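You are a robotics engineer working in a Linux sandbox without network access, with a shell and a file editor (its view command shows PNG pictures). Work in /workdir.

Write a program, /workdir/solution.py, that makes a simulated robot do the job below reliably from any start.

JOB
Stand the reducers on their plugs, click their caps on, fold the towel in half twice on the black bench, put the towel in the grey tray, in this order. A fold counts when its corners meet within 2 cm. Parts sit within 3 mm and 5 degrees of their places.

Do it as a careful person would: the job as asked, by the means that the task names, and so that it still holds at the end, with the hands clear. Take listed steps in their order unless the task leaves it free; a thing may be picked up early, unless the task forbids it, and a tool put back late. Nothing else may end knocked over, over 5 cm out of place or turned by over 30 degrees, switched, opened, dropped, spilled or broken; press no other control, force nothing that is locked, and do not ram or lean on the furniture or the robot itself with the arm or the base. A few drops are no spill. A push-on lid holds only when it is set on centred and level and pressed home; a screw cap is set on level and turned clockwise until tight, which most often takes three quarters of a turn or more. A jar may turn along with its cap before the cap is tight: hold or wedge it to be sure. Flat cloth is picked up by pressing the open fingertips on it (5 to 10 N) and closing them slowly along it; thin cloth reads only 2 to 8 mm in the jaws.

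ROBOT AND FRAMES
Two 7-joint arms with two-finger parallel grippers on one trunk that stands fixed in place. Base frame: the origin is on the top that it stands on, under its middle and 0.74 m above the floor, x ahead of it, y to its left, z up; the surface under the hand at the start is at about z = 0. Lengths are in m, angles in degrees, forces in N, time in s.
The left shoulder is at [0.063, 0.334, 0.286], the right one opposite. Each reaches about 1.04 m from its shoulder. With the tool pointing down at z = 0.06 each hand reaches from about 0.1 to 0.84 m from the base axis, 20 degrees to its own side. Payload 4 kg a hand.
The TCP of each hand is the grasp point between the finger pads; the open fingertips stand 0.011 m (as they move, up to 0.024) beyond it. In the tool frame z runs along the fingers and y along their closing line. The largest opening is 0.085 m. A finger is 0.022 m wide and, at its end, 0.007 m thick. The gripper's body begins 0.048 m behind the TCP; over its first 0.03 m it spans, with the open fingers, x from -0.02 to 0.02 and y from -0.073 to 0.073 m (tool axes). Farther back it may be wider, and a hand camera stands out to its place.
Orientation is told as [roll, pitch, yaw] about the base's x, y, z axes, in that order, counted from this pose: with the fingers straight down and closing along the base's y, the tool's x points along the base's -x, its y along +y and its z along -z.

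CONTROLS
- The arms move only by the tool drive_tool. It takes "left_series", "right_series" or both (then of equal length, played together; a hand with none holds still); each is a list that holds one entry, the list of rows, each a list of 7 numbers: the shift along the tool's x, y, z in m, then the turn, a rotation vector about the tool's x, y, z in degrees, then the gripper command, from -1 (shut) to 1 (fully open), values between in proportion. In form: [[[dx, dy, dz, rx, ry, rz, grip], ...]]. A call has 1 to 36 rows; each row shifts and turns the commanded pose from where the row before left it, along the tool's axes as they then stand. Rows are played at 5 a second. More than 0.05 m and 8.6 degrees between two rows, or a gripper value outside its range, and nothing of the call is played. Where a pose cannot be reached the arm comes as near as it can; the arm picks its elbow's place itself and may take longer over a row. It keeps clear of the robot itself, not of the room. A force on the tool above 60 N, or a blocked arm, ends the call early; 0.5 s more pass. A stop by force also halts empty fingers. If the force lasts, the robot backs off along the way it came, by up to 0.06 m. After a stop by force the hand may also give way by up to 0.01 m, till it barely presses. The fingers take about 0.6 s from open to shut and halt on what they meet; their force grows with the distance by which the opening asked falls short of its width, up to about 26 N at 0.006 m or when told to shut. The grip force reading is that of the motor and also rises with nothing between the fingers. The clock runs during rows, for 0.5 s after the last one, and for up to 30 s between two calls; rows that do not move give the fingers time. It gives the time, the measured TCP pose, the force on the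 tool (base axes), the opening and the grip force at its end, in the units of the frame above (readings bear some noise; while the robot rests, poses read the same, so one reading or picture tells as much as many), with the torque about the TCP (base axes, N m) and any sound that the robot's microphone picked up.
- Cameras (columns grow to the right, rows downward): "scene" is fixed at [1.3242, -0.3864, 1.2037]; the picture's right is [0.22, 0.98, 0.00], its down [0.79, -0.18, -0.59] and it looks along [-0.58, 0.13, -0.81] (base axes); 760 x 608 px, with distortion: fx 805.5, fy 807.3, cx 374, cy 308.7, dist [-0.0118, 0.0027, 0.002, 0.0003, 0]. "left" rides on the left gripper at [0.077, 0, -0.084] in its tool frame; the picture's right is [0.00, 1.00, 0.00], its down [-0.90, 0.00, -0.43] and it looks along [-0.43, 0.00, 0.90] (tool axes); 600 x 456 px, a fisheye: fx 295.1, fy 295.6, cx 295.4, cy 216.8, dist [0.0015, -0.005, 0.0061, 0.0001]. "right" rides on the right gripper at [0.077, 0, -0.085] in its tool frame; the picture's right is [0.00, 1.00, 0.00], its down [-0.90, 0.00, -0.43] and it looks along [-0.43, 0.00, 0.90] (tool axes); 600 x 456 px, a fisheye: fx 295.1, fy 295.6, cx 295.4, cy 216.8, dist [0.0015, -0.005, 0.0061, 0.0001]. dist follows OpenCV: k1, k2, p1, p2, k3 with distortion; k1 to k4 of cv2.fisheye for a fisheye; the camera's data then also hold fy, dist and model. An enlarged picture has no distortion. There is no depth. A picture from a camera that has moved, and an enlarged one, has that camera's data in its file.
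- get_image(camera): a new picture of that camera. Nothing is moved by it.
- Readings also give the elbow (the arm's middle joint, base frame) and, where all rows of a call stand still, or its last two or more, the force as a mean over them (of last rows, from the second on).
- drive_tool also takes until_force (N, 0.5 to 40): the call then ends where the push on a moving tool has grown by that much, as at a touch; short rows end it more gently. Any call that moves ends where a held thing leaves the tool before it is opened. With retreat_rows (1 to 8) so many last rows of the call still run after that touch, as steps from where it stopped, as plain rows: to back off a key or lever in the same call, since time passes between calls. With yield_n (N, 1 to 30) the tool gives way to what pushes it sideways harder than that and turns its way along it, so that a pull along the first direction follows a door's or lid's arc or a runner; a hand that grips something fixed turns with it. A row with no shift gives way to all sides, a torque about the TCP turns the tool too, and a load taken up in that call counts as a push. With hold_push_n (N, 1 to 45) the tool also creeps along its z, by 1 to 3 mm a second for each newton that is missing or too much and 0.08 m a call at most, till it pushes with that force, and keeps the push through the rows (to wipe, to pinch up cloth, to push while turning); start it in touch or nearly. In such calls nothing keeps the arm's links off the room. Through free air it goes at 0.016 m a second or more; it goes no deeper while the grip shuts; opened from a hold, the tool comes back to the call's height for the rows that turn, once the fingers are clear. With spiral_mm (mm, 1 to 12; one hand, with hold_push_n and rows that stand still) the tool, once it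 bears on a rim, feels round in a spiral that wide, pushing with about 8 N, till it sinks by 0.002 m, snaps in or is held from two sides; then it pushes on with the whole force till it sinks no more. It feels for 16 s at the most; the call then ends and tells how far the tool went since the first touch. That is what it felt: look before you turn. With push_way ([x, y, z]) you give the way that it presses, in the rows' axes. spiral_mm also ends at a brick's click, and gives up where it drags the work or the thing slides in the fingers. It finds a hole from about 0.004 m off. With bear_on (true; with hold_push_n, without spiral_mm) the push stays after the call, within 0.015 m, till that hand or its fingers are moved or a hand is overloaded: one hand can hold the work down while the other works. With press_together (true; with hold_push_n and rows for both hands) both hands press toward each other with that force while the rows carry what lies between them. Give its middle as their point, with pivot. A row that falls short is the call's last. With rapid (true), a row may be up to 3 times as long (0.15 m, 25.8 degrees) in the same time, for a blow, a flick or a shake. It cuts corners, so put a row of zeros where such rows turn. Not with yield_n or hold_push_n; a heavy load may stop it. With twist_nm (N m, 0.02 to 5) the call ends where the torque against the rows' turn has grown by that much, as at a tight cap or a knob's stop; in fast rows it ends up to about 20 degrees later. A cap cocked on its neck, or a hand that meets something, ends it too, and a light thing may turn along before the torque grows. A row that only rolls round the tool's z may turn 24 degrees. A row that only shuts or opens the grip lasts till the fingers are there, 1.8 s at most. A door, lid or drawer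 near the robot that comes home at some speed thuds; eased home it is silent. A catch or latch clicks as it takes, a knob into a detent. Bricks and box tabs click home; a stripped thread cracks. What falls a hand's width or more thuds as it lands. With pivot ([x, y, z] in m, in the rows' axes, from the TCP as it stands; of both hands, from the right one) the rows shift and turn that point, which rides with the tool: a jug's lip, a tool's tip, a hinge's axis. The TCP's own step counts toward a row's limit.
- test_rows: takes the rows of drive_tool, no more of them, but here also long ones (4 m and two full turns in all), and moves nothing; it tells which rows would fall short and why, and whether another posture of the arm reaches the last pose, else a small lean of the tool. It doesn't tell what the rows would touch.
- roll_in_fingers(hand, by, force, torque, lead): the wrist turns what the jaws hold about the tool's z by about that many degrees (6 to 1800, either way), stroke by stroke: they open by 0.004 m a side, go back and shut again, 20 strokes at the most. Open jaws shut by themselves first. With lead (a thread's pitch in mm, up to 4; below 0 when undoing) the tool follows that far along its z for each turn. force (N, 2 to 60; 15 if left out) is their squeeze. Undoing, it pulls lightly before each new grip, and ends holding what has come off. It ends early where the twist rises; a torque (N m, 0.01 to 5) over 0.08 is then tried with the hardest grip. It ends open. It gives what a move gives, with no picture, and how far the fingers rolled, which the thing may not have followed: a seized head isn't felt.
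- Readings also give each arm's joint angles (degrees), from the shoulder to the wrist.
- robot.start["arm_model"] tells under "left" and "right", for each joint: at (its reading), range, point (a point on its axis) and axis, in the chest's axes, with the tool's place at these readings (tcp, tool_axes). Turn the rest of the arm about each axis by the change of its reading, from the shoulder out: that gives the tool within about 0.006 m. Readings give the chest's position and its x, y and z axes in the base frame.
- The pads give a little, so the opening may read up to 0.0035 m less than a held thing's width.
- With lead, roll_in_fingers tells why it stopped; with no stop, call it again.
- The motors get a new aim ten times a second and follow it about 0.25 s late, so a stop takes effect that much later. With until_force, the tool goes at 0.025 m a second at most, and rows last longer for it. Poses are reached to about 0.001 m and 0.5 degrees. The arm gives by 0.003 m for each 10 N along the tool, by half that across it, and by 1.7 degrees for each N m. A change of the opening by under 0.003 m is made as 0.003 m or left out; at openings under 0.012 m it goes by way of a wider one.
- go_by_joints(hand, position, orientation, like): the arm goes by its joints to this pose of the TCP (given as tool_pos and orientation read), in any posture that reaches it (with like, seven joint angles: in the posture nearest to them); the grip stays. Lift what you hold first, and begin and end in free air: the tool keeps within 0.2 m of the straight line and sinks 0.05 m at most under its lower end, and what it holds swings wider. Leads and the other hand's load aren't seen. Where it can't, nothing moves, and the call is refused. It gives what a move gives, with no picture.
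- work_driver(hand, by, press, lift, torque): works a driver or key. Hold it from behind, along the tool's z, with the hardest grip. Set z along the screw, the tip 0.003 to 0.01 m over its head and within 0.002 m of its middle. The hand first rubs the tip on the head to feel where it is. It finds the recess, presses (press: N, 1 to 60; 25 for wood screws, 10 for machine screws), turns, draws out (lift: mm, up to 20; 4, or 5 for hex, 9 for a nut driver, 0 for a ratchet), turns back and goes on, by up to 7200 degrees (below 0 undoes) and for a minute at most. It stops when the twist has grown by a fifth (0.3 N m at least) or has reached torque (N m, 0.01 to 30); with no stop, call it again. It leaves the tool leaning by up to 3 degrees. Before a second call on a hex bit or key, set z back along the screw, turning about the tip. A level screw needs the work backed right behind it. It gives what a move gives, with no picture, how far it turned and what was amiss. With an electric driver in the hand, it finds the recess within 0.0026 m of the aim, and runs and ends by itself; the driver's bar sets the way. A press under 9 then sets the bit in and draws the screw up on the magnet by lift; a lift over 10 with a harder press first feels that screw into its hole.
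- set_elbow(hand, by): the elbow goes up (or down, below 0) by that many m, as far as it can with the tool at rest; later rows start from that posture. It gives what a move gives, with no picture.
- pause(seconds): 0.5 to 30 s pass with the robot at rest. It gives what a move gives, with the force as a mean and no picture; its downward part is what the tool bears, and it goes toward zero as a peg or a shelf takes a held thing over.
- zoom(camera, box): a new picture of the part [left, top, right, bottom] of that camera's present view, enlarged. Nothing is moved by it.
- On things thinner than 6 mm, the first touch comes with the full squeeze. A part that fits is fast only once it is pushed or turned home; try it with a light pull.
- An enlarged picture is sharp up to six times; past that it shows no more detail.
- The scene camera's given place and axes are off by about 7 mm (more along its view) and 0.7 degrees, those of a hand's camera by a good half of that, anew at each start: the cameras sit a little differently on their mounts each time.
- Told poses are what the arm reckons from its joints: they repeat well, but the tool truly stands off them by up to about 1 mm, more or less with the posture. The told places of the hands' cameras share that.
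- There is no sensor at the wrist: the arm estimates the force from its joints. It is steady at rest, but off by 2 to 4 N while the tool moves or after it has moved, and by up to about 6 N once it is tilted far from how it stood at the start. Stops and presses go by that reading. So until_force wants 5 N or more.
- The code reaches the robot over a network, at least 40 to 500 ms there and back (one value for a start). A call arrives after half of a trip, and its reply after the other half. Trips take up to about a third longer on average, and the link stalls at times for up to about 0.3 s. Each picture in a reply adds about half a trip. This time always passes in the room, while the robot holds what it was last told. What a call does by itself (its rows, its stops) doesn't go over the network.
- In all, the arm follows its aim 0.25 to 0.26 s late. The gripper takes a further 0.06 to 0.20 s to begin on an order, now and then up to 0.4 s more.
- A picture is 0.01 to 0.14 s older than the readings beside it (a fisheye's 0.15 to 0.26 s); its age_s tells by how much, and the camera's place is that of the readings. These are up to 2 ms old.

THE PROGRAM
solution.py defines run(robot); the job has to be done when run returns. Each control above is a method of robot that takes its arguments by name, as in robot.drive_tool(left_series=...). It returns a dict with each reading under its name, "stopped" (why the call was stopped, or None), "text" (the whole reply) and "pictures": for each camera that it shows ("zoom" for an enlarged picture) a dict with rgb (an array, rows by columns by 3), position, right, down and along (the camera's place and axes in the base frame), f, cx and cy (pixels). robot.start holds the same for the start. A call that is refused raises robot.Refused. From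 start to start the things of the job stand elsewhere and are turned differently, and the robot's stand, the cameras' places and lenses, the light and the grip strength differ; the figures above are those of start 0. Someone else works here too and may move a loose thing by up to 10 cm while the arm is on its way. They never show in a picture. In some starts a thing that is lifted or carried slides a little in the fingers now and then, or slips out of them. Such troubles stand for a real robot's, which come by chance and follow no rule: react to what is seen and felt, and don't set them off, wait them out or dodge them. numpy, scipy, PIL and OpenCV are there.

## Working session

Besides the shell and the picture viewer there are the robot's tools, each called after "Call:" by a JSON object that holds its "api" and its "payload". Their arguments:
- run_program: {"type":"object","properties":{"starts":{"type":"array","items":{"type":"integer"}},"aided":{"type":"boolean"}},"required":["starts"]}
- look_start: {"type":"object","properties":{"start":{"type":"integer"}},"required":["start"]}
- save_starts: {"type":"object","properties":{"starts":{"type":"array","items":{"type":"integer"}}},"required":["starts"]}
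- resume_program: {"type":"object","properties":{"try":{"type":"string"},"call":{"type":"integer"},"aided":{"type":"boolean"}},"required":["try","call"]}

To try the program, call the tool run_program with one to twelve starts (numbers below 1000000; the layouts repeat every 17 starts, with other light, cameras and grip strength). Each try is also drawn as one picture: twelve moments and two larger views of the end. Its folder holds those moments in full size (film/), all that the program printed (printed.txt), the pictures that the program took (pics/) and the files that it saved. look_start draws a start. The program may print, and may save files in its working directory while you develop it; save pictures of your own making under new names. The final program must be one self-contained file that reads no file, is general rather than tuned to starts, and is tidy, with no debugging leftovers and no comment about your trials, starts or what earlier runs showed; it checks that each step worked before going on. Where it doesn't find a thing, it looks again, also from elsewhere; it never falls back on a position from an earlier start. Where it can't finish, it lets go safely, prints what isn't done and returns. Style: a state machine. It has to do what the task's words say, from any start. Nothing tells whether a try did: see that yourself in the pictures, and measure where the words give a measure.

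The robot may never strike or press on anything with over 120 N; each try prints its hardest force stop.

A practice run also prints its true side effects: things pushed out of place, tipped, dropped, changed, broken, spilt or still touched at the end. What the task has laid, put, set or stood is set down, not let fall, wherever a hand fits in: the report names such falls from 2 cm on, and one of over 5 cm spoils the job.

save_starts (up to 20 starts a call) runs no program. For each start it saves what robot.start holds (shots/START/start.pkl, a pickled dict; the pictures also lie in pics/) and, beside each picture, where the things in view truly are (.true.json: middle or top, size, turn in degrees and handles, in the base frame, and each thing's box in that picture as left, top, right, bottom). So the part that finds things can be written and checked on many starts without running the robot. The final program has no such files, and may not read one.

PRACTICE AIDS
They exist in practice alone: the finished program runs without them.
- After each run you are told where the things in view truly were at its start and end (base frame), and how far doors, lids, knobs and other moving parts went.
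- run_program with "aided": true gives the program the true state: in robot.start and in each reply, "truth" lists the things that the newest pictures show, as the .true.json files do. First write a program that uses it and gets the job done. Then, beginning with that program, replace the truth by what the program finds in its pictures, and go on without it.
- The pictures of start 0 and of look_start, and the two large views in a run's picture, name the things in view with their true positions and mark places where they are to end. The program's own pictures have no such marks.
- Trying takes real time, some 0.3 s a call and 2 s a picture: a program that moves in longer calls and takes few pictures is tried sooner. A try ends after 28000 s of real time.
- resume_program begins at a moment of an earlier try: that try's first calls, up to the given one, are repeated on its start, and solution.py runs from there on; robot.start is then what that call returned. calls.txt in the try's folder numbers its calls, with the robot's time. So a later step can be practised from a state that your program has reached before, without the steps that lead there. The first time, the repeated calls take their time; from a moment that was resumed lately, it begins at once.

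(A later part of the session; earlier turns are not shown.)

```bash
cd /workdir; cat dev/src/50_towel.py
```

```text
# ---------------------------------------------------------------- working the towel

SIDES = {"left": 1.0, "right": -1.0}
BACK_TO_BACK = {"left": 180.0, "right": 0.0}
CLOSE = 0.2
BITE = 0.033
HELD_WIDTH = 0.0004
FIRM_WIDTH = 0.0013
RIDGE_INSETS = (0.007, 0.02)
NIPS = ((0.07, 0.004, 0.034), (0.12, 0.004, 0.034), (None, 0.004, 0.034))


@dataclass
class Pinch:
    """Where the fingertips gather cloth, the direction in which they close, and their opening before and after.

    The hand drifts by so much along that direction while they close.
    """
    place: np.ndarray
    closing: float
    opening: float = 0.044
    gathered: float = 0.013
    level: float = 0.002
    force: float = 6.0
    drift: float = 0.0
    rise: float = 0.005

    @classmethod
    def at_tip(cls, tip):
        """One finger stays put on the cloth while the other sweeps the tip against it."""
        thick = tip.flaw > 1.5
        return cls(tip.place + (BITE - 0.022) * tip.inward, bearing(tip.inward), gathered=0.012 * thick, level=0.004, drift=0.022 - 0.006 * thick)

    @classmethod
    def on_top(cls, tip):
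        """Both fingers stand on the cloth, and so take its top layer alone."""
        return cls(tip.place + 0.04 * tip.inward, bearing(tip.inward), opening=0.04)

    @property
    def end(self):
        return self.place + self.drift * heading(self.closing)


@dataclass
class Drape:
    """Cloth between two hands: their gap, and its corners once it is laid, ahead of and beside their middle."""
    gap: float
    corners: np.ndarray
    to_fold: bool = False

    @classmethod
    def of(cls, gap, hang, lead, front, back, to_fold=False):
        return cls(gap, np.array([[-hang, -back / 2], [lead, -front / 2], [lead, front / 2], [-hang, back / 2]]), to_fold)

    @property
    def hang(self):
        return -self.corners[0, 0]


def border(corners, count=6):
    """Points along the sides of a polygon, and its middle."""
    return np.concatenate([*np.linspace(corners, np.roll(corners, -1, 0), count, endpoint=False), [corners.mean(0)]])


def fold_pinches(corners, insets=(0.011, 0.011), **how):
    """The pinches at the middles of a rectangle's long sides, by which it is lifted to fold it."""
    corners = long_side_first(corners)
    middles = (corners[[0, 2]] + corners[[1, 3]]) / 2
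    line = unit(middles[1] - middles[0])
    return [Pinch(middles[0] + insets[0] * line, bearing(line) + 90, **how), Pinch(middles[1] - insets[1] * line, bearing(line) + 90, **how)]


class Cloth:
    """Takes, carries and lays cloth with one hand or two."""

    def __init__(self, body, room):
        self.body, self.room = body, room
        self.hands = []
        self.turns = {}
        self.under_way = False
        between = np.arange(*sorted(in_frame(room.brink, thing)[0] for thing in (room.plate, room.tray)), 0.015)
        places = on_bench(room.brink, grid(between, np.arange(0.015, 0.5, 0.015)).reshape(-1, 2))
        self.places = places[room.clearance(places) > 0.01]
        widest = between[room.clearance(on_bench(room.brink, grid(between, [0.26])[:, 0])).argmax()]
        self.home = np.r_[on_bench(room.brink, [widest, 0.13]), wrap(room.brink[2])]

    # ------------------------------------------------------------ planning

    def pinch_poses(self, hand, pinch, other, yaws=None):
        """The easiest pose for the pinch at each yaw, by default with the camera to either side, and its strain."""
        middle = self.body.middle_yaw(hand, pinch.place)
        options = grid(yaws or middle + (pinch.closing - 90 - middle) % 180 + [-180, 0], np.arange(-36.0, 37.0, 4.0))
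        heights = pinch.level + 0.011 * np.sin(np.radians(np.abs(options[..., 1])))
        poses = np.concatenate([at_height(np.broadcast_to(pinch.place, options.shape), heights), options, 0 * options[..., :1]], -1)
        poses = advanced(poses, -tip_reach(pinch.opening))
        strains = self.room.strain(hand, poses, pinch.opening, other=other) + np.abs(options[..., 1]) / 4
        lifted = self.body.holding_poses(hand, np.tile(at_height(pinch.place, 0.16), (len(options), 1)), options[:, 0, 0])
        strains += 1500 * np.maximum(0.005 - self.room.gaps(hand, lifted, 0.0, other=other)[0], 0.0)[:, None]
        strains += 100 * self.room.at_rim(pinch.place + np.linspace(-1, 1, 7)[:, None] * (pinch.opening / 2 + 0.006) * heading(pinch.closing))
        return [(row[strain.argmin()], strain.min()) for row, strain in zip(poses, strains)]

    def pair_options(self, pinches):
        """The ways to make two pinches at once, the easiest first: strain, and for each hand its pinch and pose."""
        room, found = self.room, []
        for shared in (dict(zip(HANDS, pinches)), dict(zip(HANDS, pinches[::-1]))):
            line = shared["left"].place - shared["right"].place
            angle, width = self.pair_angle(line), shared["left"].opening
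            choices = [self.pinch_poses(hand, shared[hand], room.park_pose(fellow(hand)), [angle + BACK_TO_BACK[hand]] if norm(line) < CLOSE else None)
                       for hand in HANDS]
            for (left, left_strain), (right, right_strain) in itertools.product(*choices):
                poses = {"left": left, "right": right}
                gap = room.gaps("left", np.array([left, shifted(left, [0, 0, 0.06]), shifted(left, [0, 0, 0.12])]), width,
                                other=np.array([right, right, shifted(right, [0, 0, 0.12])]))[0].min()
                crowded = max(min(room.gaps("left", left, width, other=room.park_pose("right"))[0], 0.02) - gap, 0.0)
                strain = left_strain + right_strain + 400 * crowded + 100 * (gap < 0) + ((angle - self.home[2]) / 70) ** 4
                for hand in HANDS:
                    strain += ((poses[hand][3] + self.home[2] - angle - self.body.middle_yaw(hand, self.home)) / 150) ** 8
                found.append((strain, shared, poses))
        return sorted(found, key=lambda option: option[0])

    def rough_strain(self, left, right):
        """A quick guess at the strain of pinching at these places."""
        strain, angle = 0.0, self.pair_angle(left - right)
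        for hand, places in zip(HANDS, (left, right)):
            wound = (angle + BACK_TO_BACK[hand] - self.body.middle_yaw(hand, places)) * (norm(left - right) < CLOSE)
            strain += np.abs(self.body.tilt(hand, at_height(places, 0.05))) / 4 + (wound / 145) ** 8 + 100 * (np.abs(wound) > 190)
        return strain + ((angle - self.home[2]) / 70) ** 4

    def pair_angle(self, line):
        """The direction of a line from the right hand to the left, within half a turn of the bench's edge."""
        return self.home[2] + wrap(bearing(line) - self.home[2])

    def turns_of(self, poses):
        """Each hand's yaw against the line between the hands."""
        tips = {hand: advanced(poses[hand], tip_reach(0.0)) for hand in HANDS}
        return {hand: poses[hand][3] - self.pair_angle(tips["left"] - tips["right"]) for hand in HANDS}

    def pair_tips(self, spans, hand):
        """A hand's fingertips for spans, which are [x, y, z, angle, gap] of the line between the two hands."""
        return at_height(spans[..., :2] + SIDES[hand] * spans[..., 4:] / 2 * heading(spans[..., 3]), spans[..., 2])

    def pair_poses(self, spans, turns):
        return {hand: self.body.holding_poses(hand, self.pair_tips(spans, hand), spans[..., 3] + turns[hand]) for hand in HANDS}

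    def lay_spans(self, ends, sense, drape, drag):
        """The spans of lays that end at these [x, y, way]; sense is 1 where the left hand is to the right of the way."""
        hang = drape.hang
        steps = np.array([(hang + drag + 0.02, hang + 0.03), (hang + drag - 0.03, hang - 0.02), (0.02 + drag / 2, 0.03), (0.0, 0.008)])
        spans = np.zeros((len(ends), len(steps), 5))
        spans[..., :2] = on_bench(ends[:, None], steps[:, :1] * [-1, 0])
        spans[..., 2], spans[..., 3], spans[..., 4] = steps[:, 1], ends[:, 2:] - 90 * sense, drape.gap
        return spans

    def edge_spans(self, ends, slant, drape):
        """The spans of lays that draw the hanging cloth in over the bench's front edge, at first with this slant to it."""
        spans = self.lay_spans(ends, 1, drape, 0.0)
        way = (ends[:, 2] + self.home[2] + 90 + slant) / 2
        depth = in_frame(self.room.brink, ends)[:, 1] + 0.04 + drape.gap / 2 * abs(np.sin(np.radians(slant)))
        spans[:, :2, :2] = (ends[:, :2] - heading(way) * (depth / np.sin(np.radians(way - self.home[2])))[:, None])[:, None]
        spans[:, :2, 3] = self.home[2] + slant
        spans[:, 1:3, 2] = 0.012
        return spans

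    def lay_costs(self, ends, spans, drape, turns):
        """A quick guess at the strain of these lays, and of the pinches that follow them."""
        body, room = self.body, self.room
        cost = 3 * norm(ends[:, :2] - self.home[:2])
        for hand in HANDS:
            tips = self.pair_tips(spans, hand)
            wound = np.abs(spans[..., 3] + turns[hand] - body.middle_yaw(hand, tips)).max(1)
            balls, radii, _ = room.balls(hand, body.holding_poses(hand, tips[:, -1], spans[:, -1, 3] + turns[hand]), 0.03)
            crowded = np.maximum(0.03 - (room.to_leaflet(balls) - radii).min(1), 0)
            cramped = sum(np.maximum(0.19 - norm(tips[:, -1, :2] - foot[:2]), 0) for foot in body.shoulder.values())
            cost += (np.abs(body.tilt(hand, tips)).max(1) / 25) ** 3 + (wound / 140) ** 8 + 400 * crowded + 100 * cramped
        if drape.to_fold:
            first, second = (on_bench(ends, pinch.place) for pinch in fold_pinches(drape.corners))
            cost += np.minimum(self.rough_strain(first, second), self.rough_strain(second, first)) / 2
        return cost

    def roomy_ends(self, way, drape):
        """Ends [x, y, way] of lays that leave room round the cloth, and a cost for the lack of it."""
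        ends = np.c_[self.places, np.full(len(self.places), way)]
        clear = self.room.clearance(on_bench(ends[:, None], border(drape.corners))).min(1)
        roomy = np.argsort(norm(ends[:, :2] - self.home[:2]) - 20 * np.minimum(clear, 0.04))[:200]
        return ends[roomy], 60 * np.maximum(0.05 - clear[roomy], 0) + 400 * np.maximum(0.015 - clear[roomy], 0)

    def plan_lay(self, drape, turns, sense, drag=0.04):
        """Lays from above, the easiest first: their strain, their end [x, y, way] and their spans."""
        swept = np.linspace(drape.corners[0], drape.corners[3], 6) - [drag + 0.02, 0]
        lays = []
        for turn in np.arange(-90.0, 91.0, 7.5):
            ends, cost = self.roomy_ends(self.home[2] + turn + 90 * sense, drape)
            behind = self.room.clearance(on_bench(ends[:, None], swept), overhang=0.03).min(1)
            lays.append((cost + 150 * np.maximum(0.01 - behind, 0) + (turn / 80) ** 2, ends, self.lay_spans(ends, sense, drape, drag)))
        return self.easiest(lays, drape, turns)

    def plan_edge_lay(self, drape, turns):
        """Lays over the bench's front edge, the easiest first."""
        lays = []
        for slant, turn in itertools.product((0.0, -8.0, 8.0, -16.0), (0.0, -20.0, 10.0, 20.0, 30.0) if drape.to_fold else (0.0,)):
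            ends, cost = self.roomy_ends(self.home[2] + slant + turn + 90, drape)
            spans = self.edge_spans(ends, slant, drape)
            swept = np.linspace(spans[:, 1], spans[:, -1], 5, axis=1)
            swept[..., 4] = 2 * drape.corners[2, 1]
            beside = np.min([self.room.clearance(self.pair_tips(swept, hand)[..., :2], overhang=1.0).min(1) for hand in HANDS], 0)
            lays.append((cost + 300 * np.maximum(0.025 - beside, 0) + (slant / 10) ** 2 + (turn / 25) ** 2, ends, spans))
        return self.easiest(lays, drape, turns)

    def easiest(self, lays, drape, turns):
        """The best lays of these sets, each given as costs, ends and spans."""
        found, best = [], []
        for cost, ends, spans in lays:
            cost = cost + self.lay_costs(ends, spans, drape, turns)
            found.append((cost.min(), ends[cost.argmin()], spans[cost.argmin()]))
        for cost, end, spans in sorted(found, key=lambda lay: lay[0])[:12]:
            if len(best) > 2 and min(lay[0] for lay in best) < cost:
                break
            cost += self.span_strain(np.r_[spans, [spans[1:3].mean(0), shifted(spans[-1], [0, 0, 0.12])]], turns)
            if drape.to_fold:
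                cost += self.pair_options(fold_pinches(on_bench(end, drape.corners), RIDGE_INSETS))[0][0] / 2
            best.append((cost, end, spans))
        return sorted(best, key=lambda lay: lay[0])

    def span_strain(self, spans, turns):
        """How near the arms come to things, to each other and to their limits at these spans."""
        poses, strain = self.pair_poses(spans, turns), 0.0
        for hand in HANDS:
            gap, slack = (each.min() for each in self.room.gaps(hand, poses[hand], 0.03, other=poses[fellow(hand)]))
            strain += 400 * max(0.015 - gap, 0) + 400 * max(-slack, 0) + 50 * (min(gap, slack) < 0)
        return strain

    # ------------------------------------------------------------ doing

    def held_by(self):
        return [hand for hand in self.hands if self.body.width(hand) > HELD_WIDTH]

    def check_hold(self):
        if self.held_by() != self.hands:
            raise Trouble("the towel has slipped out of the fingers")

    def hover(self, pinches, poses):
        for hand in sorted(poses, reverse=True):
            for _ in range(2):
                self.room.travel(hand, shifted(poses[hand], [0, 0, 0.07]), 0.13, pinches[hand].opening)
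                if not self.body.is_twisted(hand):
                    break

    def pinch(self, pinches, poses, least):
        """Gather cloth under the fingertips, squeeze it and lift it a little; returns the hands that have at least this much."""
        body, force = self.body, min(pinches[hand].force for hand in poses)
        body.move({hand: shifted(pose, [0, 0, 0.018]) for hand, pose in poses.items()}, speed=0.15)
        body.move(poses, speed=0.06)
        body.bear_down(poses, force)
        dbg('  pressed', *[x for h in poses for x in (h[0], body.pose(h), body.force(h))])
        body.move({hand: shifted(body.pose(hand), pinches[hand].end - pinches[hand].place) for hand in poses},
                  openings={hand: pinches[hand].gathered for hand in poses}, least=max(5, int(max(pinches[hand].opening for hand in poses) / 0.009)), hold_push_n=force, rest=0)
        if any(pinches[hand].gathered for hand in poses):
            body.move({hand: shifted(body.pose(hand), [0, 0, pinches[hand].rise]) for hand in poses}, rest=0)
            body.grip({hand: 0.0 for hand in poses}, rest=0)
        body.move({hand: shifted(body.pose(hand), [0, 0, 0.012]) for hand in poses}, speed=0.1, rest=0)
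        got = [hand for hand in poses if body.width(hand) > least]
        dbg('  pinched', got, [body.width(h) * 1e3 for h in poses])
        self.note_grip(got)
        return got

    def note_grip(self, hands):
        self.hands = [hand for hand in HANDS if hand in self.hands + hands]
        if len(self.hands) == 2:
            self.turns = self.turns_of({hand: self.body.pose(hand) for hand in HANDS})

    def nip(self, hand, place, yaw, level, opening):
        """Shut the fingers on a ridge of cloth, just over the bench and leaning clear of the other hand; returns their width."""
        body, leans = self.body, np.arange(-34.0, 35.0, 2.0)
        tips = np.c_[at_height(np.tile(place, (len(leans), 1)), level + 0.011 * np.sin(np.radians(np.abs(leans)))), np.full(len(leans), yaw), leans, 0 * leans]
        gap, slack = self.room.gaps(hand, advanced(tips, -tip_reach(0.0)), opening)
        tips = tips[np.argmin(np.abs(leans) + 4000 * np.maximum(0.002 - np.minimum(gap, slack), 0.0))]
        pose, now = advanced(tips, -tip_reach(opening)), body.pose(hand)
        if body.opening[hand] < 0.02:
            body.grip({hand: opening}, rest=0)
            path = [shifted(now, [0, 0, 0.008]), shifted(pose, [0, 0, 0.008]), pose]
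        else:
            path = [shifted(pose, [*(0.4 * (now - pose)[:2]), 0.055]), shifted(pose, [0, 0, 0.04]), pose]
        body.move({hand: path}, openings={hand: opening}, speed=0.1, rest=0)
        body.move({hand: advanced(tips, -tip_reach(0.0))}, openings={hand: 0.0}, least=5)
        dbg('  nipped', body.pose(hand), body.width(hand) * 1e3, body.reading['stopped'])
        dbg_cloth(body, 'nip')
        return body.width(hand)

    def span(self):
        left, right = (self.body.tips(hand) for hand in HANDS)
        return np.r_[(left + right) / 2, self.pair_angle(left - right), norm((left - right)[:2])]

    def track(self, spans, step):
        """Spans that lead in even steps from the present one through these."""
        track = [self.span()]
        for span in spans:
            change = span - track[-1]
            length = norm(change[:3]) + abs(np.radians(change[3]) * span[4] / 2) + abs(change[4]) / 2
            track += list(np.linspace(track[-1], span, 1 + max(1, int(np.ceil(length / step))))[1:])
        return np.array(track[1:])

    def carry(self, spans, speed, **options):
        """Take the line between the two hands through these spans."""
        track = self.track(spans, 0.2 * speed)
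        self.follow(self.pair_poses(track, self.turns), speed, **options)
        dbg('  carried', self.span(), 'miss', (self.span() - spans[-1]) * [1e3, 1e3, 1e3, 1, 1e3], [self.body.width(h) * 1e3 for h in HANDS])

    def follow(self, paths, speed, **options):
        """Take the hands that hold the cloth along these paths, and go on from where they are if they stop short."""
        body = self.body
        for _ in range(3):
            stopped = body.move(paths, speed=1.5 * speed, **options)
            self.check_hold()
            misses = np.max([norm((path - body.pose(hand)) * [1, 1, 1, 0.001, 0.001, 0.001]) for hand, path in paths.items()], 0)
            if misses[-1] < 0.02:
                return
            dbg('  stuck', misses.argmin(), len(misses), misses.min(), stopped, dbg_why(body))
            paths = {hand: path[min(misses.argmin() + 1, len(path) - 1):] for hand, path in paths.items()}
            for hand in paths:
                if len(self.hands) == 1 and body.is_twisted(hand) and body.place(hand)[2] > 0.12:
                    body.untwist(hand, body.pose(hand))
                body.elbow_up(hand)
        raise Trouble("the arms don't get where the towel is to go")

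    def draw(self, hand, tips, yaws, speed=0.12):
        """Take one hand's fingertips through these points, at these yaws."""
        track, self.under_way = [np.r_[self.body.tips(hand), self.body.pose(hand)[3]]], True
        for goal in np.c_[tips, yaws]:
            length = max(norm(goal[:3] - track[-1][:3]) / (0.2 * speed), abs(goal[3] - track[-1][3]) / 7, 1)
            track += list(np.linspace(track[-1], goal, 1 + int(np.ceil(length)))[1:])
        track = np.array(track[1:])
        self.follow({hand: self.body.holding_poses(hand, track[:, :3], track[:, 3])}, speed)
        dbg('  drawn', self.body.pose(hand), 'miss', (self.body.tips(hand) - track[-1, :3]) * 1e3, self.body.width(hand) * 1e3)

    def hang(self, hand, tips, yaw):
        """Lift the cloth with one hand to this point, by a way that the arm can go."""
        body = self.body
        now, goal = np.r_[body.tips(hand), body.pose(hand)[3]], np.r_[tips, yaw]
        ways = []
        for shift, rise, turn in itertools.product((0.5, 0.2, 0.0, 0.8), (0.62, 0.3, 0.0), (1.0, 0.0)):
            between = now + [shift, shift, rise, turn] * (goal - now)
            track = np.r_[np.linspace(now, between, 7)[1:], np.linspace(between, goal, 7)[1:]]
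            poses = body.holding_poses(hand, track[:, :3], track[:, 3])
            slack = np.minimum(*self.room.gaps(hand, poses, 0.03))
            ways.append((400 * np.maximum(0.015 - slack, 0).mean() + abs(shift - 0.5) - rise - turn / 2, between, poses))
        ways.sort(key=lambda way: way[0])
        between = next((way for way in ways[:8] if body.reaches({hand: way[2]})), ways[0])[1]
        self.draw(hand, [between[:3], tips], [between[3], yaw], speed=0.15)

    def way_to(self, spans):
        """A span by way of which the arms can take the cloth to these, or None."""
        span, ways = self.span(), []
        for shift, turn, rise in itertools.product((0.0, 0.35, 0.7), (0.0, 0.5, 1.0), (0.8, 0.4)):
            between = span + [shift, shift, rise, turn, 1.0] * (spans[0] - span)
            ways.append((self.span_strain(self.track([between, spans[0]], 0.06), self.turns) + 2 * shift + turn + 4 * (0.8 - rise), between))
        for _, between in sorted(ways, key=lambda way: way[0])[:6]:
            if self.body.reaches(self.pair_poses(self.track([between, *spans], 0.075)[:36], self.turns)):
                return between
        return None

    def lay(self, between, spans, speed):
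        """Lift the cloth until it hangs, take it to the first of these spans, and lay it along the others."""
        self.under_way = True
        dbg('  via', between)
        self.carry([between, spans[0]], 0.14, rest=4)
        dbg_cloth(self.body, 'hang')
        self.carry(spans[1:], speed)
        self.under_way = False
        dbg_cloth(self.body, 'laid')

    def release(self, hands, opening=0.03):
        body, self.hands = self.body, [hand for hand in self.hands if hand not in hands]
        body.grip({hand: opening for hand in hands})
        body.move({hand: [shifted(body.pose(hand), [0, 0, rise]) for rise in (0.03, 0.1)] for hand in hands}, speed=0.14, rest=0)
```

```bash
cd /workdir; cat dev/src/60_fold.py
```

```text
SHAPES = (np.array([0.393, 0.2935]), np.array([0.294, 0.196]), np.array([0.198, 0.151]))
TWO_LAYERS = 0.0031
TRAIL = 0.135
STOW_BITE = 0.003


class Folder:
    """Spreads the towel, folds it and draws it into the tray."""

    def __init__(self, body, room):
        self.body, self.room = body, room
        self.cloth = Cloth(body, room)
        self.outline = None
        self.expected = on_bench(self.cloth.home, 0.12 * SQUARE + [0.0, 0.14])
        self.folds = 0
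        self.laid_by = np.zeros((0, 2))
        self.heartward = np.zeros(2)
        self.doubted = np.zeros((0, 2))

    # ------------------------------------------------------------ seeing it

    def look(self, hand, spare):
        """The towel's outline, seen from above where it is expected, with so much to spare."""
        places = self.expected + 1.4 * spare * unit(self.expected - self.expected.mean(0))
        return Outline.find(self.room.look_over(hand, places), 0.002 + 0.0015 * self.folds)

    def survey(self):
        """Look at the whole towel, with both hands off it."""
        self.room.park("left")
        for spare in (0.025, 0.04, 0.06, 0.12):
            outline = self.look("right", spare)
            seen = outline or Outline.find(self.body.view("scene"))
            if seen is not None:
                points = seen.points + 0.05 * seen.hidden[:, None] * unit(seen.points - seen.middle)
                self.expected = points[(points @ ring(12).T).argmax(0)]
            if outline is not None and not outline.hidden.any():
                break
        if outline is None or in_frame(self.room.brink, outline.points)[:, 1].max() < 0.0:
            raise Trouble("the towel isn't seen on the bench")
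        self.outline = outline
        dbg_cloth(self.body, 'survey')
        dbg_outline(outline)

    def misfit(self):
        """By how much the outline's sides differ from those that the towel should have by now, and how blunt each corner is."""
        corners, stray = self.outline.quadrangle()
        sides = norm(np.roll(corners, -1, 0) - corners) - np.tile(SHAPES[self.folds], 2)
        diagonals = norm(corners[:2] - corners[2:])
        blunt = -self.outline.covers(corners)
        dbg('  shape', self.folds, 'sides', sides * 1e3, 'skew', (diagonals[0] - diagonals[1]) * 1e3, 'stray', stray * 1e3, 'blunt', blunt * 1e3, corners)
        return max(stray, np.abs(sides).max() / 1.5, abs(diagonals[0] - diagonals[1]) / 2), blunt

    def in_tray(self):
        return np.percentile(np.abs(in_frame(self.room.tray, self.outline.points)).max(1), 90) < TRAY_HALF + 0.01

    def check_unmoved(self, hand, pinch):
        """See from the hand that hovers over a pinch that the towel still lies as it did, unless a second survey has shown that."""
        if np.any(norm(self.doubted - pinch.place) < 0.008):
            return
        seen = Outline.find(self.body.view(hand), 0.002 + 0.0015 * self.folds)
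        if seen is not None:
            heaped = not self.folds and self.outline.area < 0.8 * SHAPES[0].prod()
            near = seen.points[~seen.hidden & (norm(seen.points - pinch.place) < (0.03 if heaped else 0.2))][::3]
            beyond = np.percentile(-self.outline.covers(near), 75) if len(near) else 0.0
            dbg('  unmoved?', hand, beyond * 1e3, seen.covers(pinch.end)[0] * 1e3, len(near))
            if beyond < (0.02 if heaped else 0.012) and seen.covers(pinch.end)[0] > -0.004:
                return
        self.doubted = np.r_[self.doubted, [pinch.place]]
        raise Trouble("the towel is no longer where it was")

    # ------------------------------------------------------------ taking and laying it

    def take(self, pinches, poses):
        """Make these pinches; a hand that gets no cloth tries again, wider and farther in."""
        body, cloth = self.body, self.cloth
        cloth.hover(pinches, poses)
        for hand in poses:
            self.check_unmoved(hand, pinches[hand])
        self.doubted = np.zeros((0, 2))
        for least in (FIRM_WIDTH, FIRM_WIDTH, HELD_WIDTH):
            got = cloth.pinch(pinches, poses, least)
            for hand in poses:
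                dbg_cloth(self.body, 'pinch', hand)
            poses = {hand: pose for hand, pose in poses.items() if hand not in got}
            if not poses:
                return
            for hand in poses:
                pinch = pinches[hand]
                inward = heading(pinch.closing) if pinch.drift else unit(self.outline.middle - pinch.place)
                pinch.opening += 0.008
                pinch.force += 2.0
                pinch.drift += 0.004 * bool(pinch.drift)
                poses[hand] = shifted(poses[hand], 0.003 * inward)
            body.grip({hand: 0.03 for hand in poses}, rest=0)
            body.move({hand: shifted(pose, [0, 0, 0.03]) for hand, pose in poses.items()}, openings={hand: pinches[hand].opening for hand in poses})
        raise Trouble("the fingers get no hold of the towel")

    def lay(self, drape, sense=None):
        """Lay the cloth that both hands hold: from above in this sense, or else over the bench's front edge."""
        cloth = self.cloth
        lays = cloth.plan_lay(drape, cloth.turns, sense) if sense else cloth.plan_edge_lay(drape, cloth.turns)
        for cost, end, spans in lays[:4]:
            between = cloth.way_to(spans)
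            dbg('  lay', cost, end, drape.gap, between is not None)
            if between is not None:
                break
        else:
            _, end, spans = lays[0]
            between = cloth.span() + [0.0, 0.0, 0.8, 0.0, 1.0] * (spans[0] - cloth.span())
        self.expected = on_bench(end, drape.corners)
        self.laid_by = np.array([cloth.pair_tips(spans[-1], hand)[:2] for hand in HANDS])
        cloth.lay(between, spans, 0.1 if sense else 0.08)

    def put_down(self):
        """Lay whatever the hands still hold of the towel on the bench, and let it go."""
        body, room, cloth = self.body, self.room, self.cloth
        cloth.hands = cloth.held_by()
        keeper = max(cloth.hands, key=lambda hand: min(room.gaps(hand, body.pose(hand), 0.0)), default=None) if cloth.under_way else None
        for hand in HANDS:
            if hand != keeper and body.opening[hand] < 0.02:
                cloth.release([hand], 0.05)
        if keeper:
            room.ease(keeper)
            try:
                self.draw_out(keeper, 0.012)
            except Trouble:
                body.move({keeper: body.holding_poses(keeper, at_height(cloth.home, 0.04), body.pose(keeper)[3])}, speed=0.12)
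            cloth.release([keeper], 0.05)
        cloth.under_way = False

    # ------------------------------------------------------------ spreading it

    def take_tip(self, hands, worth, pinch_at=Pinch.at_tip):
        """Pinch the outline's best tip with one of these hands; returns that hand."""
        body, cloth = self.body, self.cloth
        options = []
        for tip, hand in itertools.product(self.outline.tips(), hands):
            other = body.pose(fellow(hand)) if cloth.hands else self.room.park_pose(fellow(hand))
            options += [(strain / 3 - worth(tip, hand, pose), tip, hand, pose)
                        for pose, strain in cloth.pinch_poses(hand, pinch_at(tip), other) if strain < 100]
        if not options:
            raise Trouble("no tip of the towel can be reached")
        cost, tip, hand, pose = min(options, key=lambda option: option[0])
        dbg('  tip', hand, tip.place, tip.flaw, cost, pose)
        if not cloth.hands:
            self.room.park(fellow(hand))
        self.take({hand: pinch_at(tip)}, {hand: pose})
        return hand

    def draw_out(self, hand, height):
        """Let the towel hang from this hand and lay it out lengthwise; the hand ends at this height, still holding it."""
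        body, cloth, home = self.body, self.cloth, self.cloth.home
        self.room.park(fellow(hand))
        way = SIDES[hand] * heading(home[2])
        start = home[:2] - way * min((0.13, 0.08, 0.03), key=lambda back: max(body.tilt(hand, at_height(home[:2] - back * way, 0.47)), 40) - back)
        yaws = home[2] + 90.0 + 180.0 * np.arange(-2, 3)
        yaw = yaws[np.abs(yaws - body.middle_yaw(hand, home)).argmin()]
        cloth.hang(hand, at_height(start, 0.47), yaw)
        dbg_cloth(body, 'hung')
        cloth.draw(hand, [at_height(start + (0.4 if height > 0.08 else 0.3) * way, height)], [yaw])
        cloth.under_way = height > 0.08
        self.expected = start + 0.1 * way + (SQUARE * [0.17, 0.11]) @ np.array([way, across(way)])

    def look_while_holding(self, holder):
        self.outline = self.look(fellow(holder), 0.02)
        if self.outline is None:
            raise Trouble("the towel isn't seen")
        dbg_cloth(self.body, 'held')
        dbg_outline(self.outline)

    def take_any_tip(self):
        """Take the heap by a tip that stands out of it; returns the hand that has it."""
        return self.take_tip(HANDS, lambda tip, hand, pose: norm(tip.place - self.outline.middle) / 0.04 - min(tip.flaw, 4.0))

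    def take_top_corner(self):
        """Take a badly folded towel by an open corner of its top layer; returns the hand that has it."""
        return self.take_tip(HANDS, lambda tip, hand, pose: (self.outline.middle - tip.place) @ self.heartward / 0.01, Pinch.on_top)

    def take_far_end(self, holder):
        """With the free hand, take the end of the drawn-out towel that is farthest from the other, which is a corner."""
        def worth(tip, hand, pose):
            wound = pose[3] - self.body.middle_yaw(hand, self.cloth.home)
            return norm(tip.place - self.body.tips(holder)[:2]) / 0.015 - min(tip.flaw, 4.0) - (wound / 120) ** 4

        self.look_while_holding(holder)
        self.take_tip([fellow(holder)], worth)

    def lay_by_diagonal(self):
        """Lay the towel down by the two far ends that the hands hold, so that its other corners show."""
        gap = min(self.cloth.span()[4] + 0.025, 0.42)
        self.lay(Drape.of(gap, 0.25, 0.02, gap + 0.05, 0.22), -1)

    def edge_doubt(self, first, second):
        """How unlike the ends of one edge these tips are, with the towel to the left of the way from the first to the second."""
        chord = second.place - first.place
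        short = SHAPES[0] - norm(chord)
        slants = np.abs(wrap(bearing([first.inward, second.inward]) - bearing(chord) - [45, 135]))
        return np.where(short > 0, short / 0.015, -short / 0.006).min() + np.sum(np.minimum([first.flaw, second.flaw], 3.0) + (slants / 18) ** 2)

    def plan_edge(self, first, second, poses, flip=False):
        """The strain, the drape and the sense of a lay by the edge between these tips, which the hands pinch at these poses."""
        chord = second.place - first.place
        width, length = SHAPES[0][::1 if norm(chord) > 0.33 else -1]
        lead = BITE / np.sqrt(2)
        drape = Drape.of(min(width, norm(chord) + 0.012) - 2 * lead - 0.003, length - lead - 0.004, lead, width, width, to_fold=True)
        sense = np.sign((poses["right"] - poses["left"])[:2] @ chord) * (-1 if flip else 1)
        return self.cloth.plan_lay(drape, self.cloth.turns_of(poses), sense)[0][0], drape, sense

    def take_neighbour(self, holder):
        """With the free hand, take a corner next to the one that the other holds; returns the drape and the sense of their lay."""
        body, cloth, hand = self.body, self.cloth, fellow(holder)
        held, plans = body.tips(holder)[:2], []
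        for tip, side in itertools.product(self.outline.tips(), (1, -1)):
            inward = heading(bearing(tip.place - held) + 49 * side)
            ends = (Tip(held - BITE * inward, inward, 0.0), tip)[::side]
            doubt = self.edge_doubt(*ends)
            for pose, strain in cloth.pinch_poses(hand, Pinch.at_tip(tip), body.pose(holder)) if doubt < 8.5 else ():
                if strain < 100:
                    lay, drape, sense = self.plan_edge(*ends, {holder: body.pose(holder), hand: pose})
                    dbg('  neighbour', tip.place, norm(ends[0].place - ends[1].place), 'doubt', doubt, 'strain', strain, 'lay', lay, sense)
                    plans.append((1.5 * doubt + (strain + lay) / 4, tip, pose, drape, sense))
        if not plans or min(plan[0] for plan in plans) > 30:
            return None
        _, tip, pose, drape, sense = min(plans, key=lambda plan: plan[0])
        self.take({hand: Pinch.at_tip(tip)}, {hand: pose})
        return drape, sense

    def take_edge(self, flip, shun):
        """Take the towel by the best of its edges; returns the drape and the sense of the lay. Tips that it was last laid by count shun against."""
        edges = [(self.edge_doubt(*ends), ends) for ends in itertools.permutations(self.outline.tips(), 2)]
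        edges = [(doubt + shun * sum(np.any(norm(self.laid_by - tip.place) < 0.06) for tip in ends), ends) for doubt, ends in edges if doubt < 6.5]
        best = 24.0, None
        for doubt, ends in sorted(edges, key=lambda edge: edge[0])[:4]:
            for strain, pinches, poses in self.cloth.pair_options([Pinch.at_tip(tip) for tip in ends])[:3]:
                if doubt + strain / 4 < best[0]:
                    lay, drape, sense = self.plan_edge(*ends, poses, flip)
                    dbg('  edge', ends[0].place, ends[1].place, norm(ends[0].place - ends[1].place), 'doubt', doubt, 'strain', strain, 'lay', lay, sense)
                    if doubt + (strain + lay) / 4 < best[0]:
                        best = doubt + (strain + lay) / 4, (pinches, poses, drape, sense)
        if best[1] is None:
            return None
        self.take(*best[1][:2])
        return best[1][2:]

    # ------------------------------------------------------------ folding it

    def smooth(self):
        """Press the towel's own corners flat; those of the spread towel are first stroked outward, just over the cloth."""
        body, room, strokes = self.body, self.room, []
        corners, level = self.corners(), 0.004 + 0.006 * self.folds + 0.004 * self.in_tray()
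        for k in (range(4), (2, 3), [(corners @ self.heartward).argmin()])[self.folds]:
            inward = unit(unit(corners[k - 1] - corners[k]) + unit(corners[(k + 1) % 4] - corners[k]))
            press = Pinch(corners[k] + (0.01 + 0.003 * self.folds) * inward, bearing(inward), opening=0.0, level=level)
            options = [(strain, hand, pose) for hand in HANDS for pose, strain in self.cloth.pinch_poses(hand, press, room.park_pose(fellow(hand)))]
            strain, hand, pose = min(options, key=lambda option: option[0] + 10 * (option[1] == "left"))
            dbg('  stroke', k, hand, strain, pose)
            if strain < 100:
                strokes.append((hand, shifted(pose, (0.0 if self.folds else 0.055) * inward), pose))
        for hand, start, end in sorted(strokes, key=lambda stroke: stroke[0], reverse=True):
            room.park(fellow(hand))
            room.travel(hand, shifted(start, [0, 0, 0.03]), 0.07, 0.0)
            body.move({hand: [start, end]}, speed=0.06, rest=0)
            body.push_down(hand, 10.0, 6)
            body.lift(hand, 0.04)
        dbg_cloth(body, 'smoothed')

    def corners(self):
        """The outline's corners, so ordered that the first side is the long one nearest to the folds."""
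        corners = self.outline.quadrangle()[0]
        return np.roll(corners, 2 * int((corners[2] - corners[0] + corners[3] - corners[1]) @ self.heartward > 0), 0)

    def take_ridge(self, pinches, poses, closed):
        """Take the half-folded towel by both layers.

        One hand pinches the closed edge and raises a ridge there; the other nips that ridge
        step by step, which leads it on through both layers to the open edge.
        """
        body, cloth, hand = self.body, self.cloth, fellow(closed)
        start, end = pinches[closed].place, pinches[hand].place
        outward = unit(end - start)
        cloth.hover(pinches, poses)
        self.take({closed: pinches[closed]}, {closed: poses[closed]})
        low = body.pose(closed)
        for draw in (0.004, 0.016, 0.028):
            drawn = shifted(low, -draw * outward)
            body.move({closed: [shifted(body.pose(closed), [0, 0, 0.03]), shifted(drawn, [0, 0, 0.03]), shifted(drawn, [0, 0, 0.002])]}, speed=0.06, rest=0)
            cloth.check_hold()
            for reach, level, opening in NIPS:
                if cloth.nip(hand, start + ((reach or norm(end - start)) - draw) * outward, poses[hand][3], level, opening) < TWO_LAYERS:
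                    break
            else:
                body.move({hand: raised(body.pose(hand), body.pose(closed)[2])}, rest=0)
                cloth.note_grip([hand])
                return
            body.grip({hand: 0.034}, rest=0)
            body.move({hand: shifted(poses[hand], [0, 0, 0.07])}, speed=0.1, rest=0)
        raise Trouble("the fingers don't get both layers of the towel")

    def fold(self):
        """Lift the towel by the middles of its long sides, so that its halves hang together, and lay it down."""
        cloth, second = self.cloth, self.folds == 1
        corners = self.corners()
        pinches = fold_pinches(corners, RIDGE_INSETS, opening=0.053, gathered=0.01, rise=0.0015) if second else fold_pinches(corners)
        length, width = SHAPES[self.folds]
        lead = 0.022 if second else 0.018
        drape = Drape.of(norm(pinches[0].place - pinches[1].place) + (-0.002 if second else 0.002), length / 2 - lead, lead, width, width, to_fold=not second)
        plans = []
        for strain, shared, poses in cloth.pair_options(pinches)[:3]:
            if not plans or strain < min(plan[0] for plan in plans):
                plans.append((strain + cloth.plan_edge_lay(drape, cloth.turns_of(poses))[0][0], shared, poses))
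        cost, shared, poses = min(plans, key=lambda plan: plan[0])
        dbg('  fold', [p[0] for p in plans], poses['left'], poses['right'])
        closed = next(hand for hand in HANDS if shared[hand] is pinches[0])
        if second:
            self.take_ridge(shared, poses, closed)
        else:
            self.take(shared, poses)
        self.lay(drape)
        self.heartward = unit((self.laid_by[HANDS.index(closed)] if second else self.laid_by.mean(0)) - self.expected.mean(0))
        cloth.release(HANDS, 0.04 if second else 0.03)
        self.folds += 1

    # ------------------------------------------------------------ putting it away

    def route(self, start, way):
        """[x, y, z, direction] of the grip that swings the folded towel round, draws it over the tray's rim and lays it inside."""
        tray = self.room.tray
        pivot, goal = on_bench(start, [-TRAIL, 0.0]), tray[:2] - 0.04 * heading(way)
        course = start[2] + wrap(bearing(goal - pivot) - start[2])
        swing = np.c_[np.tile(pivot, (7, 1)), np.linspace(start[2], course, 7)]
        left = np.linspace(norm(goal - pivot), 0.0, 13)[1:]
        run = np.c_[goal - left[:, None] * heading(course), course + np.interp(left, [0.02, 0.16], [wrap(way - course), 0.0])]
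        bodies = np.r_[swing, run]
        places = on_bench(bodies, [TRAIL, 0.0])
        heights = np.interp(np.abs(in_frame(tray, places)).max(1) - TRAY_HALF, [0.03, 0.09], [0.05, 0.015])
        heights[-len(left):] = np.minimum(heights[-len(left):], np.interp(left, [0.0, 0.03, 0.08], [0.016, 0.036, 0.05]))
        return np.c_[places, heights, bodies[:, 2]]

    def stow(self):
        """Take the folded towel by the corner at which both folds meet, and draw it into the tray."""
        body, room, cloth = self.body, self.room, self.cloth
        corners = self.outline.quadrangle()[0]
        heart = ((corners - corners.mean(0)) @ self.heartward).argmax()
        inward = unit(corners[heart - 2] - corners[heart])
        pinch = Pinch.at_tip(Tip(self.outline.points[norm(self.outline.points - corners[heart]).argmin()] + STOW_BITE * inward, inward, 2.0))
        start = np.r_[pinch.end, bearing(-inward)]
        rim = in_frame(start, border(corners))
        plans = []
        for hand in HANDS:
            away = room.park_pose(fellow(hand))
            for (pose, strain), way in itertools.product(cloth.pinch_poses(hand, pinch, away), room.tray[2] + np.arange(45, 360, 90)):
                route = self.route(start, way)
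                turned = abs(route[-1, 3] - route[6, 3])
                clear = room.clearance(on_bench(route[:7, None, [0, 1, 3]], rim), 0.03).min()
                route[:, 3] += pose[3] - start[2]
                poses = body.holding_poses(hand, route[:, :3], route[:, 3])
                cost = strain + room.strain(hand, poses, 0.04, other=away).max() + norm(poses[:, 4:]).max() / 4 + 600 * max(0.01 - clear, 0)
                plans.append((cost + (turned / 20) ** 2, hand, pose, route))
        cost, hand, pose, route = min(plans, key=lambda plan: plan[0])
        dbg('  stow', sorted(p[0] for p in plans)[:3], hand, pose, route[6], route[-1])
        room.park(fellow(hand))
        self.take({hand: pinch}, {hand: pose})
        cloth.draw(hand, route[:7, :3], route[:7, 3], speed=0.08)
        dbg_cloth(body, 'lined')
        cloth.draw(hand, route[7:, :3], route[7:, 3], speed=0.08)
        dbg_cloth(body, 'in')
        cloth.under_way = False
        cloth.release([hand], 0.04)
        self.expected = on_bench(room.tray, TRAY_HALF * SQUARE)
        self.heartward = heading(route[-1, 3] + start[2] - pose[3])
```

Call:
{"api": "resume_program", "payload": {"try": "093_start119", "call": 469, "aided": true}}

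```text
start 119: the program crashed; ended at 711 s after 0 calls; force stops 0; side effects: none; picture: runs/094_start119/film.png
truly, at the start (base frame, m): large reducer middle [0.805, -0.401, 0.023], turned -83.0 degrees; large reducer middle [0.718, -0.228, 0.023], turned -55.0 degrees; large reducer middle [0.387, -0.254, 0.023], turned -158.0 degrees; small reducer middle [0.684, -0.306, 0.02], turned 96.0 degrees; small reducer middle [0.812, -0.285, 0.02], turned -21.0 degrees; small reducer middle [0.52, 0.029, 0.02], turned -91.0 degrees; red dust cap middle [0.512, -0.146, 0.006], turned -63.0 degrees; red dust cap middle [0.616, -0.102, 0.006], turned 61.0 degrees; red dust cap middle [0.555, -0.222, 0.006], turned 106.0 degrees; yellow dust cap middle [0.495, -0.305, 0.006], turned 42.0 degrees; yellow dust cap middle [0.421, 0.016, 0.006], turned 32.0 degrees; yellow dust cap middle [0.446, 0.079, 0.006], turned 170.0 degrees; towel middle [0.345, -0.087, 0.021], its own corners [[0.435, -0.16, 0.01], [0.35, -0.189, 0.001], [0.306, -0.098, 0.023], [0.37, 0.016, 0.001]], 27% lying open; black bench top [0.341, -0.225, 0.0], turned 135.0 degrees; towel tray top [0.153, 0.121, 0.004], turned 139.0 degrees; fittings leaflet middle [0.32, -0.529, 0.133], turned 127.0 degrees
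truly, at the end (base frame, m): large reducer middle [0.646, -0.486, 0.035], turned -92.0 degrees; large reducer middle [0.594, -0.433, 0.035], turned -94.0 degrees; large reducer middle [0.541, -0.379, 0.035], turned -103.0 degrees; small reducer middle [0.592, -0.329, 0.032], turned 94.0 degrees; small reducer middle [0.698, -0.435, 0.032], turned -19.0 degrees; small reducer middle [0.644, -0.382, 0.032], turned -82.0 degrees; red dust cap middle [0.594, -0.433, 0.054], turned -65.0 degrees; red dust cap middle [0.646, -0.486, 0.054], turned 60.0 degrees; red dust cap middle [0.541, -0.379, 0.054], turned 119.0 degrees; yellow dust cap middle [0.592, -0.329, 0.049], turned 91.0 degrees; yellow dust cap middle [0.644, -0.382, 0.049], turned 4.0 degrees; yellow dust cap middle [0.698, -0.435, 0.05], turned 149.0 degrees; towel middle [0.458, -0.083, 0.002], its own corners [[0.635, -0.062, 0.001], [0.366, 0.062, 0.001], [0.361, 0.061, 0.007], [0.621, -0.06, 0.016]], 52% lying open; black bench top [0.341, -0.225, 0.0], turned 135.0 degrees; towel tray top [0.153, 0.121, 0.004], turned 139.0 degrees; grey tray middle [0.153, 0.121, 0.013], turned 139.0 degrees
Traceback (most recent call last):
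  File "solution.py", line 2738, in run
    job = dev_setup(robot); f = job.folder = Folder(job.body, job.room); f.folds = 1; body = job.body
  File "solution.py", line 2728, in dev_setup
    job = Job(robot); body, room = job.body, job.room
  File "solution.py", line 2450, in __init__
    self.first_views = {camera: self.body.view(camera, robot.start["pictures"][camera]) for camera in ("scene", "left")}
                                                       ~~~~~~~~~~~~~~~~~~~~~~~^^^^^^^^
KeyError: 'left'
```

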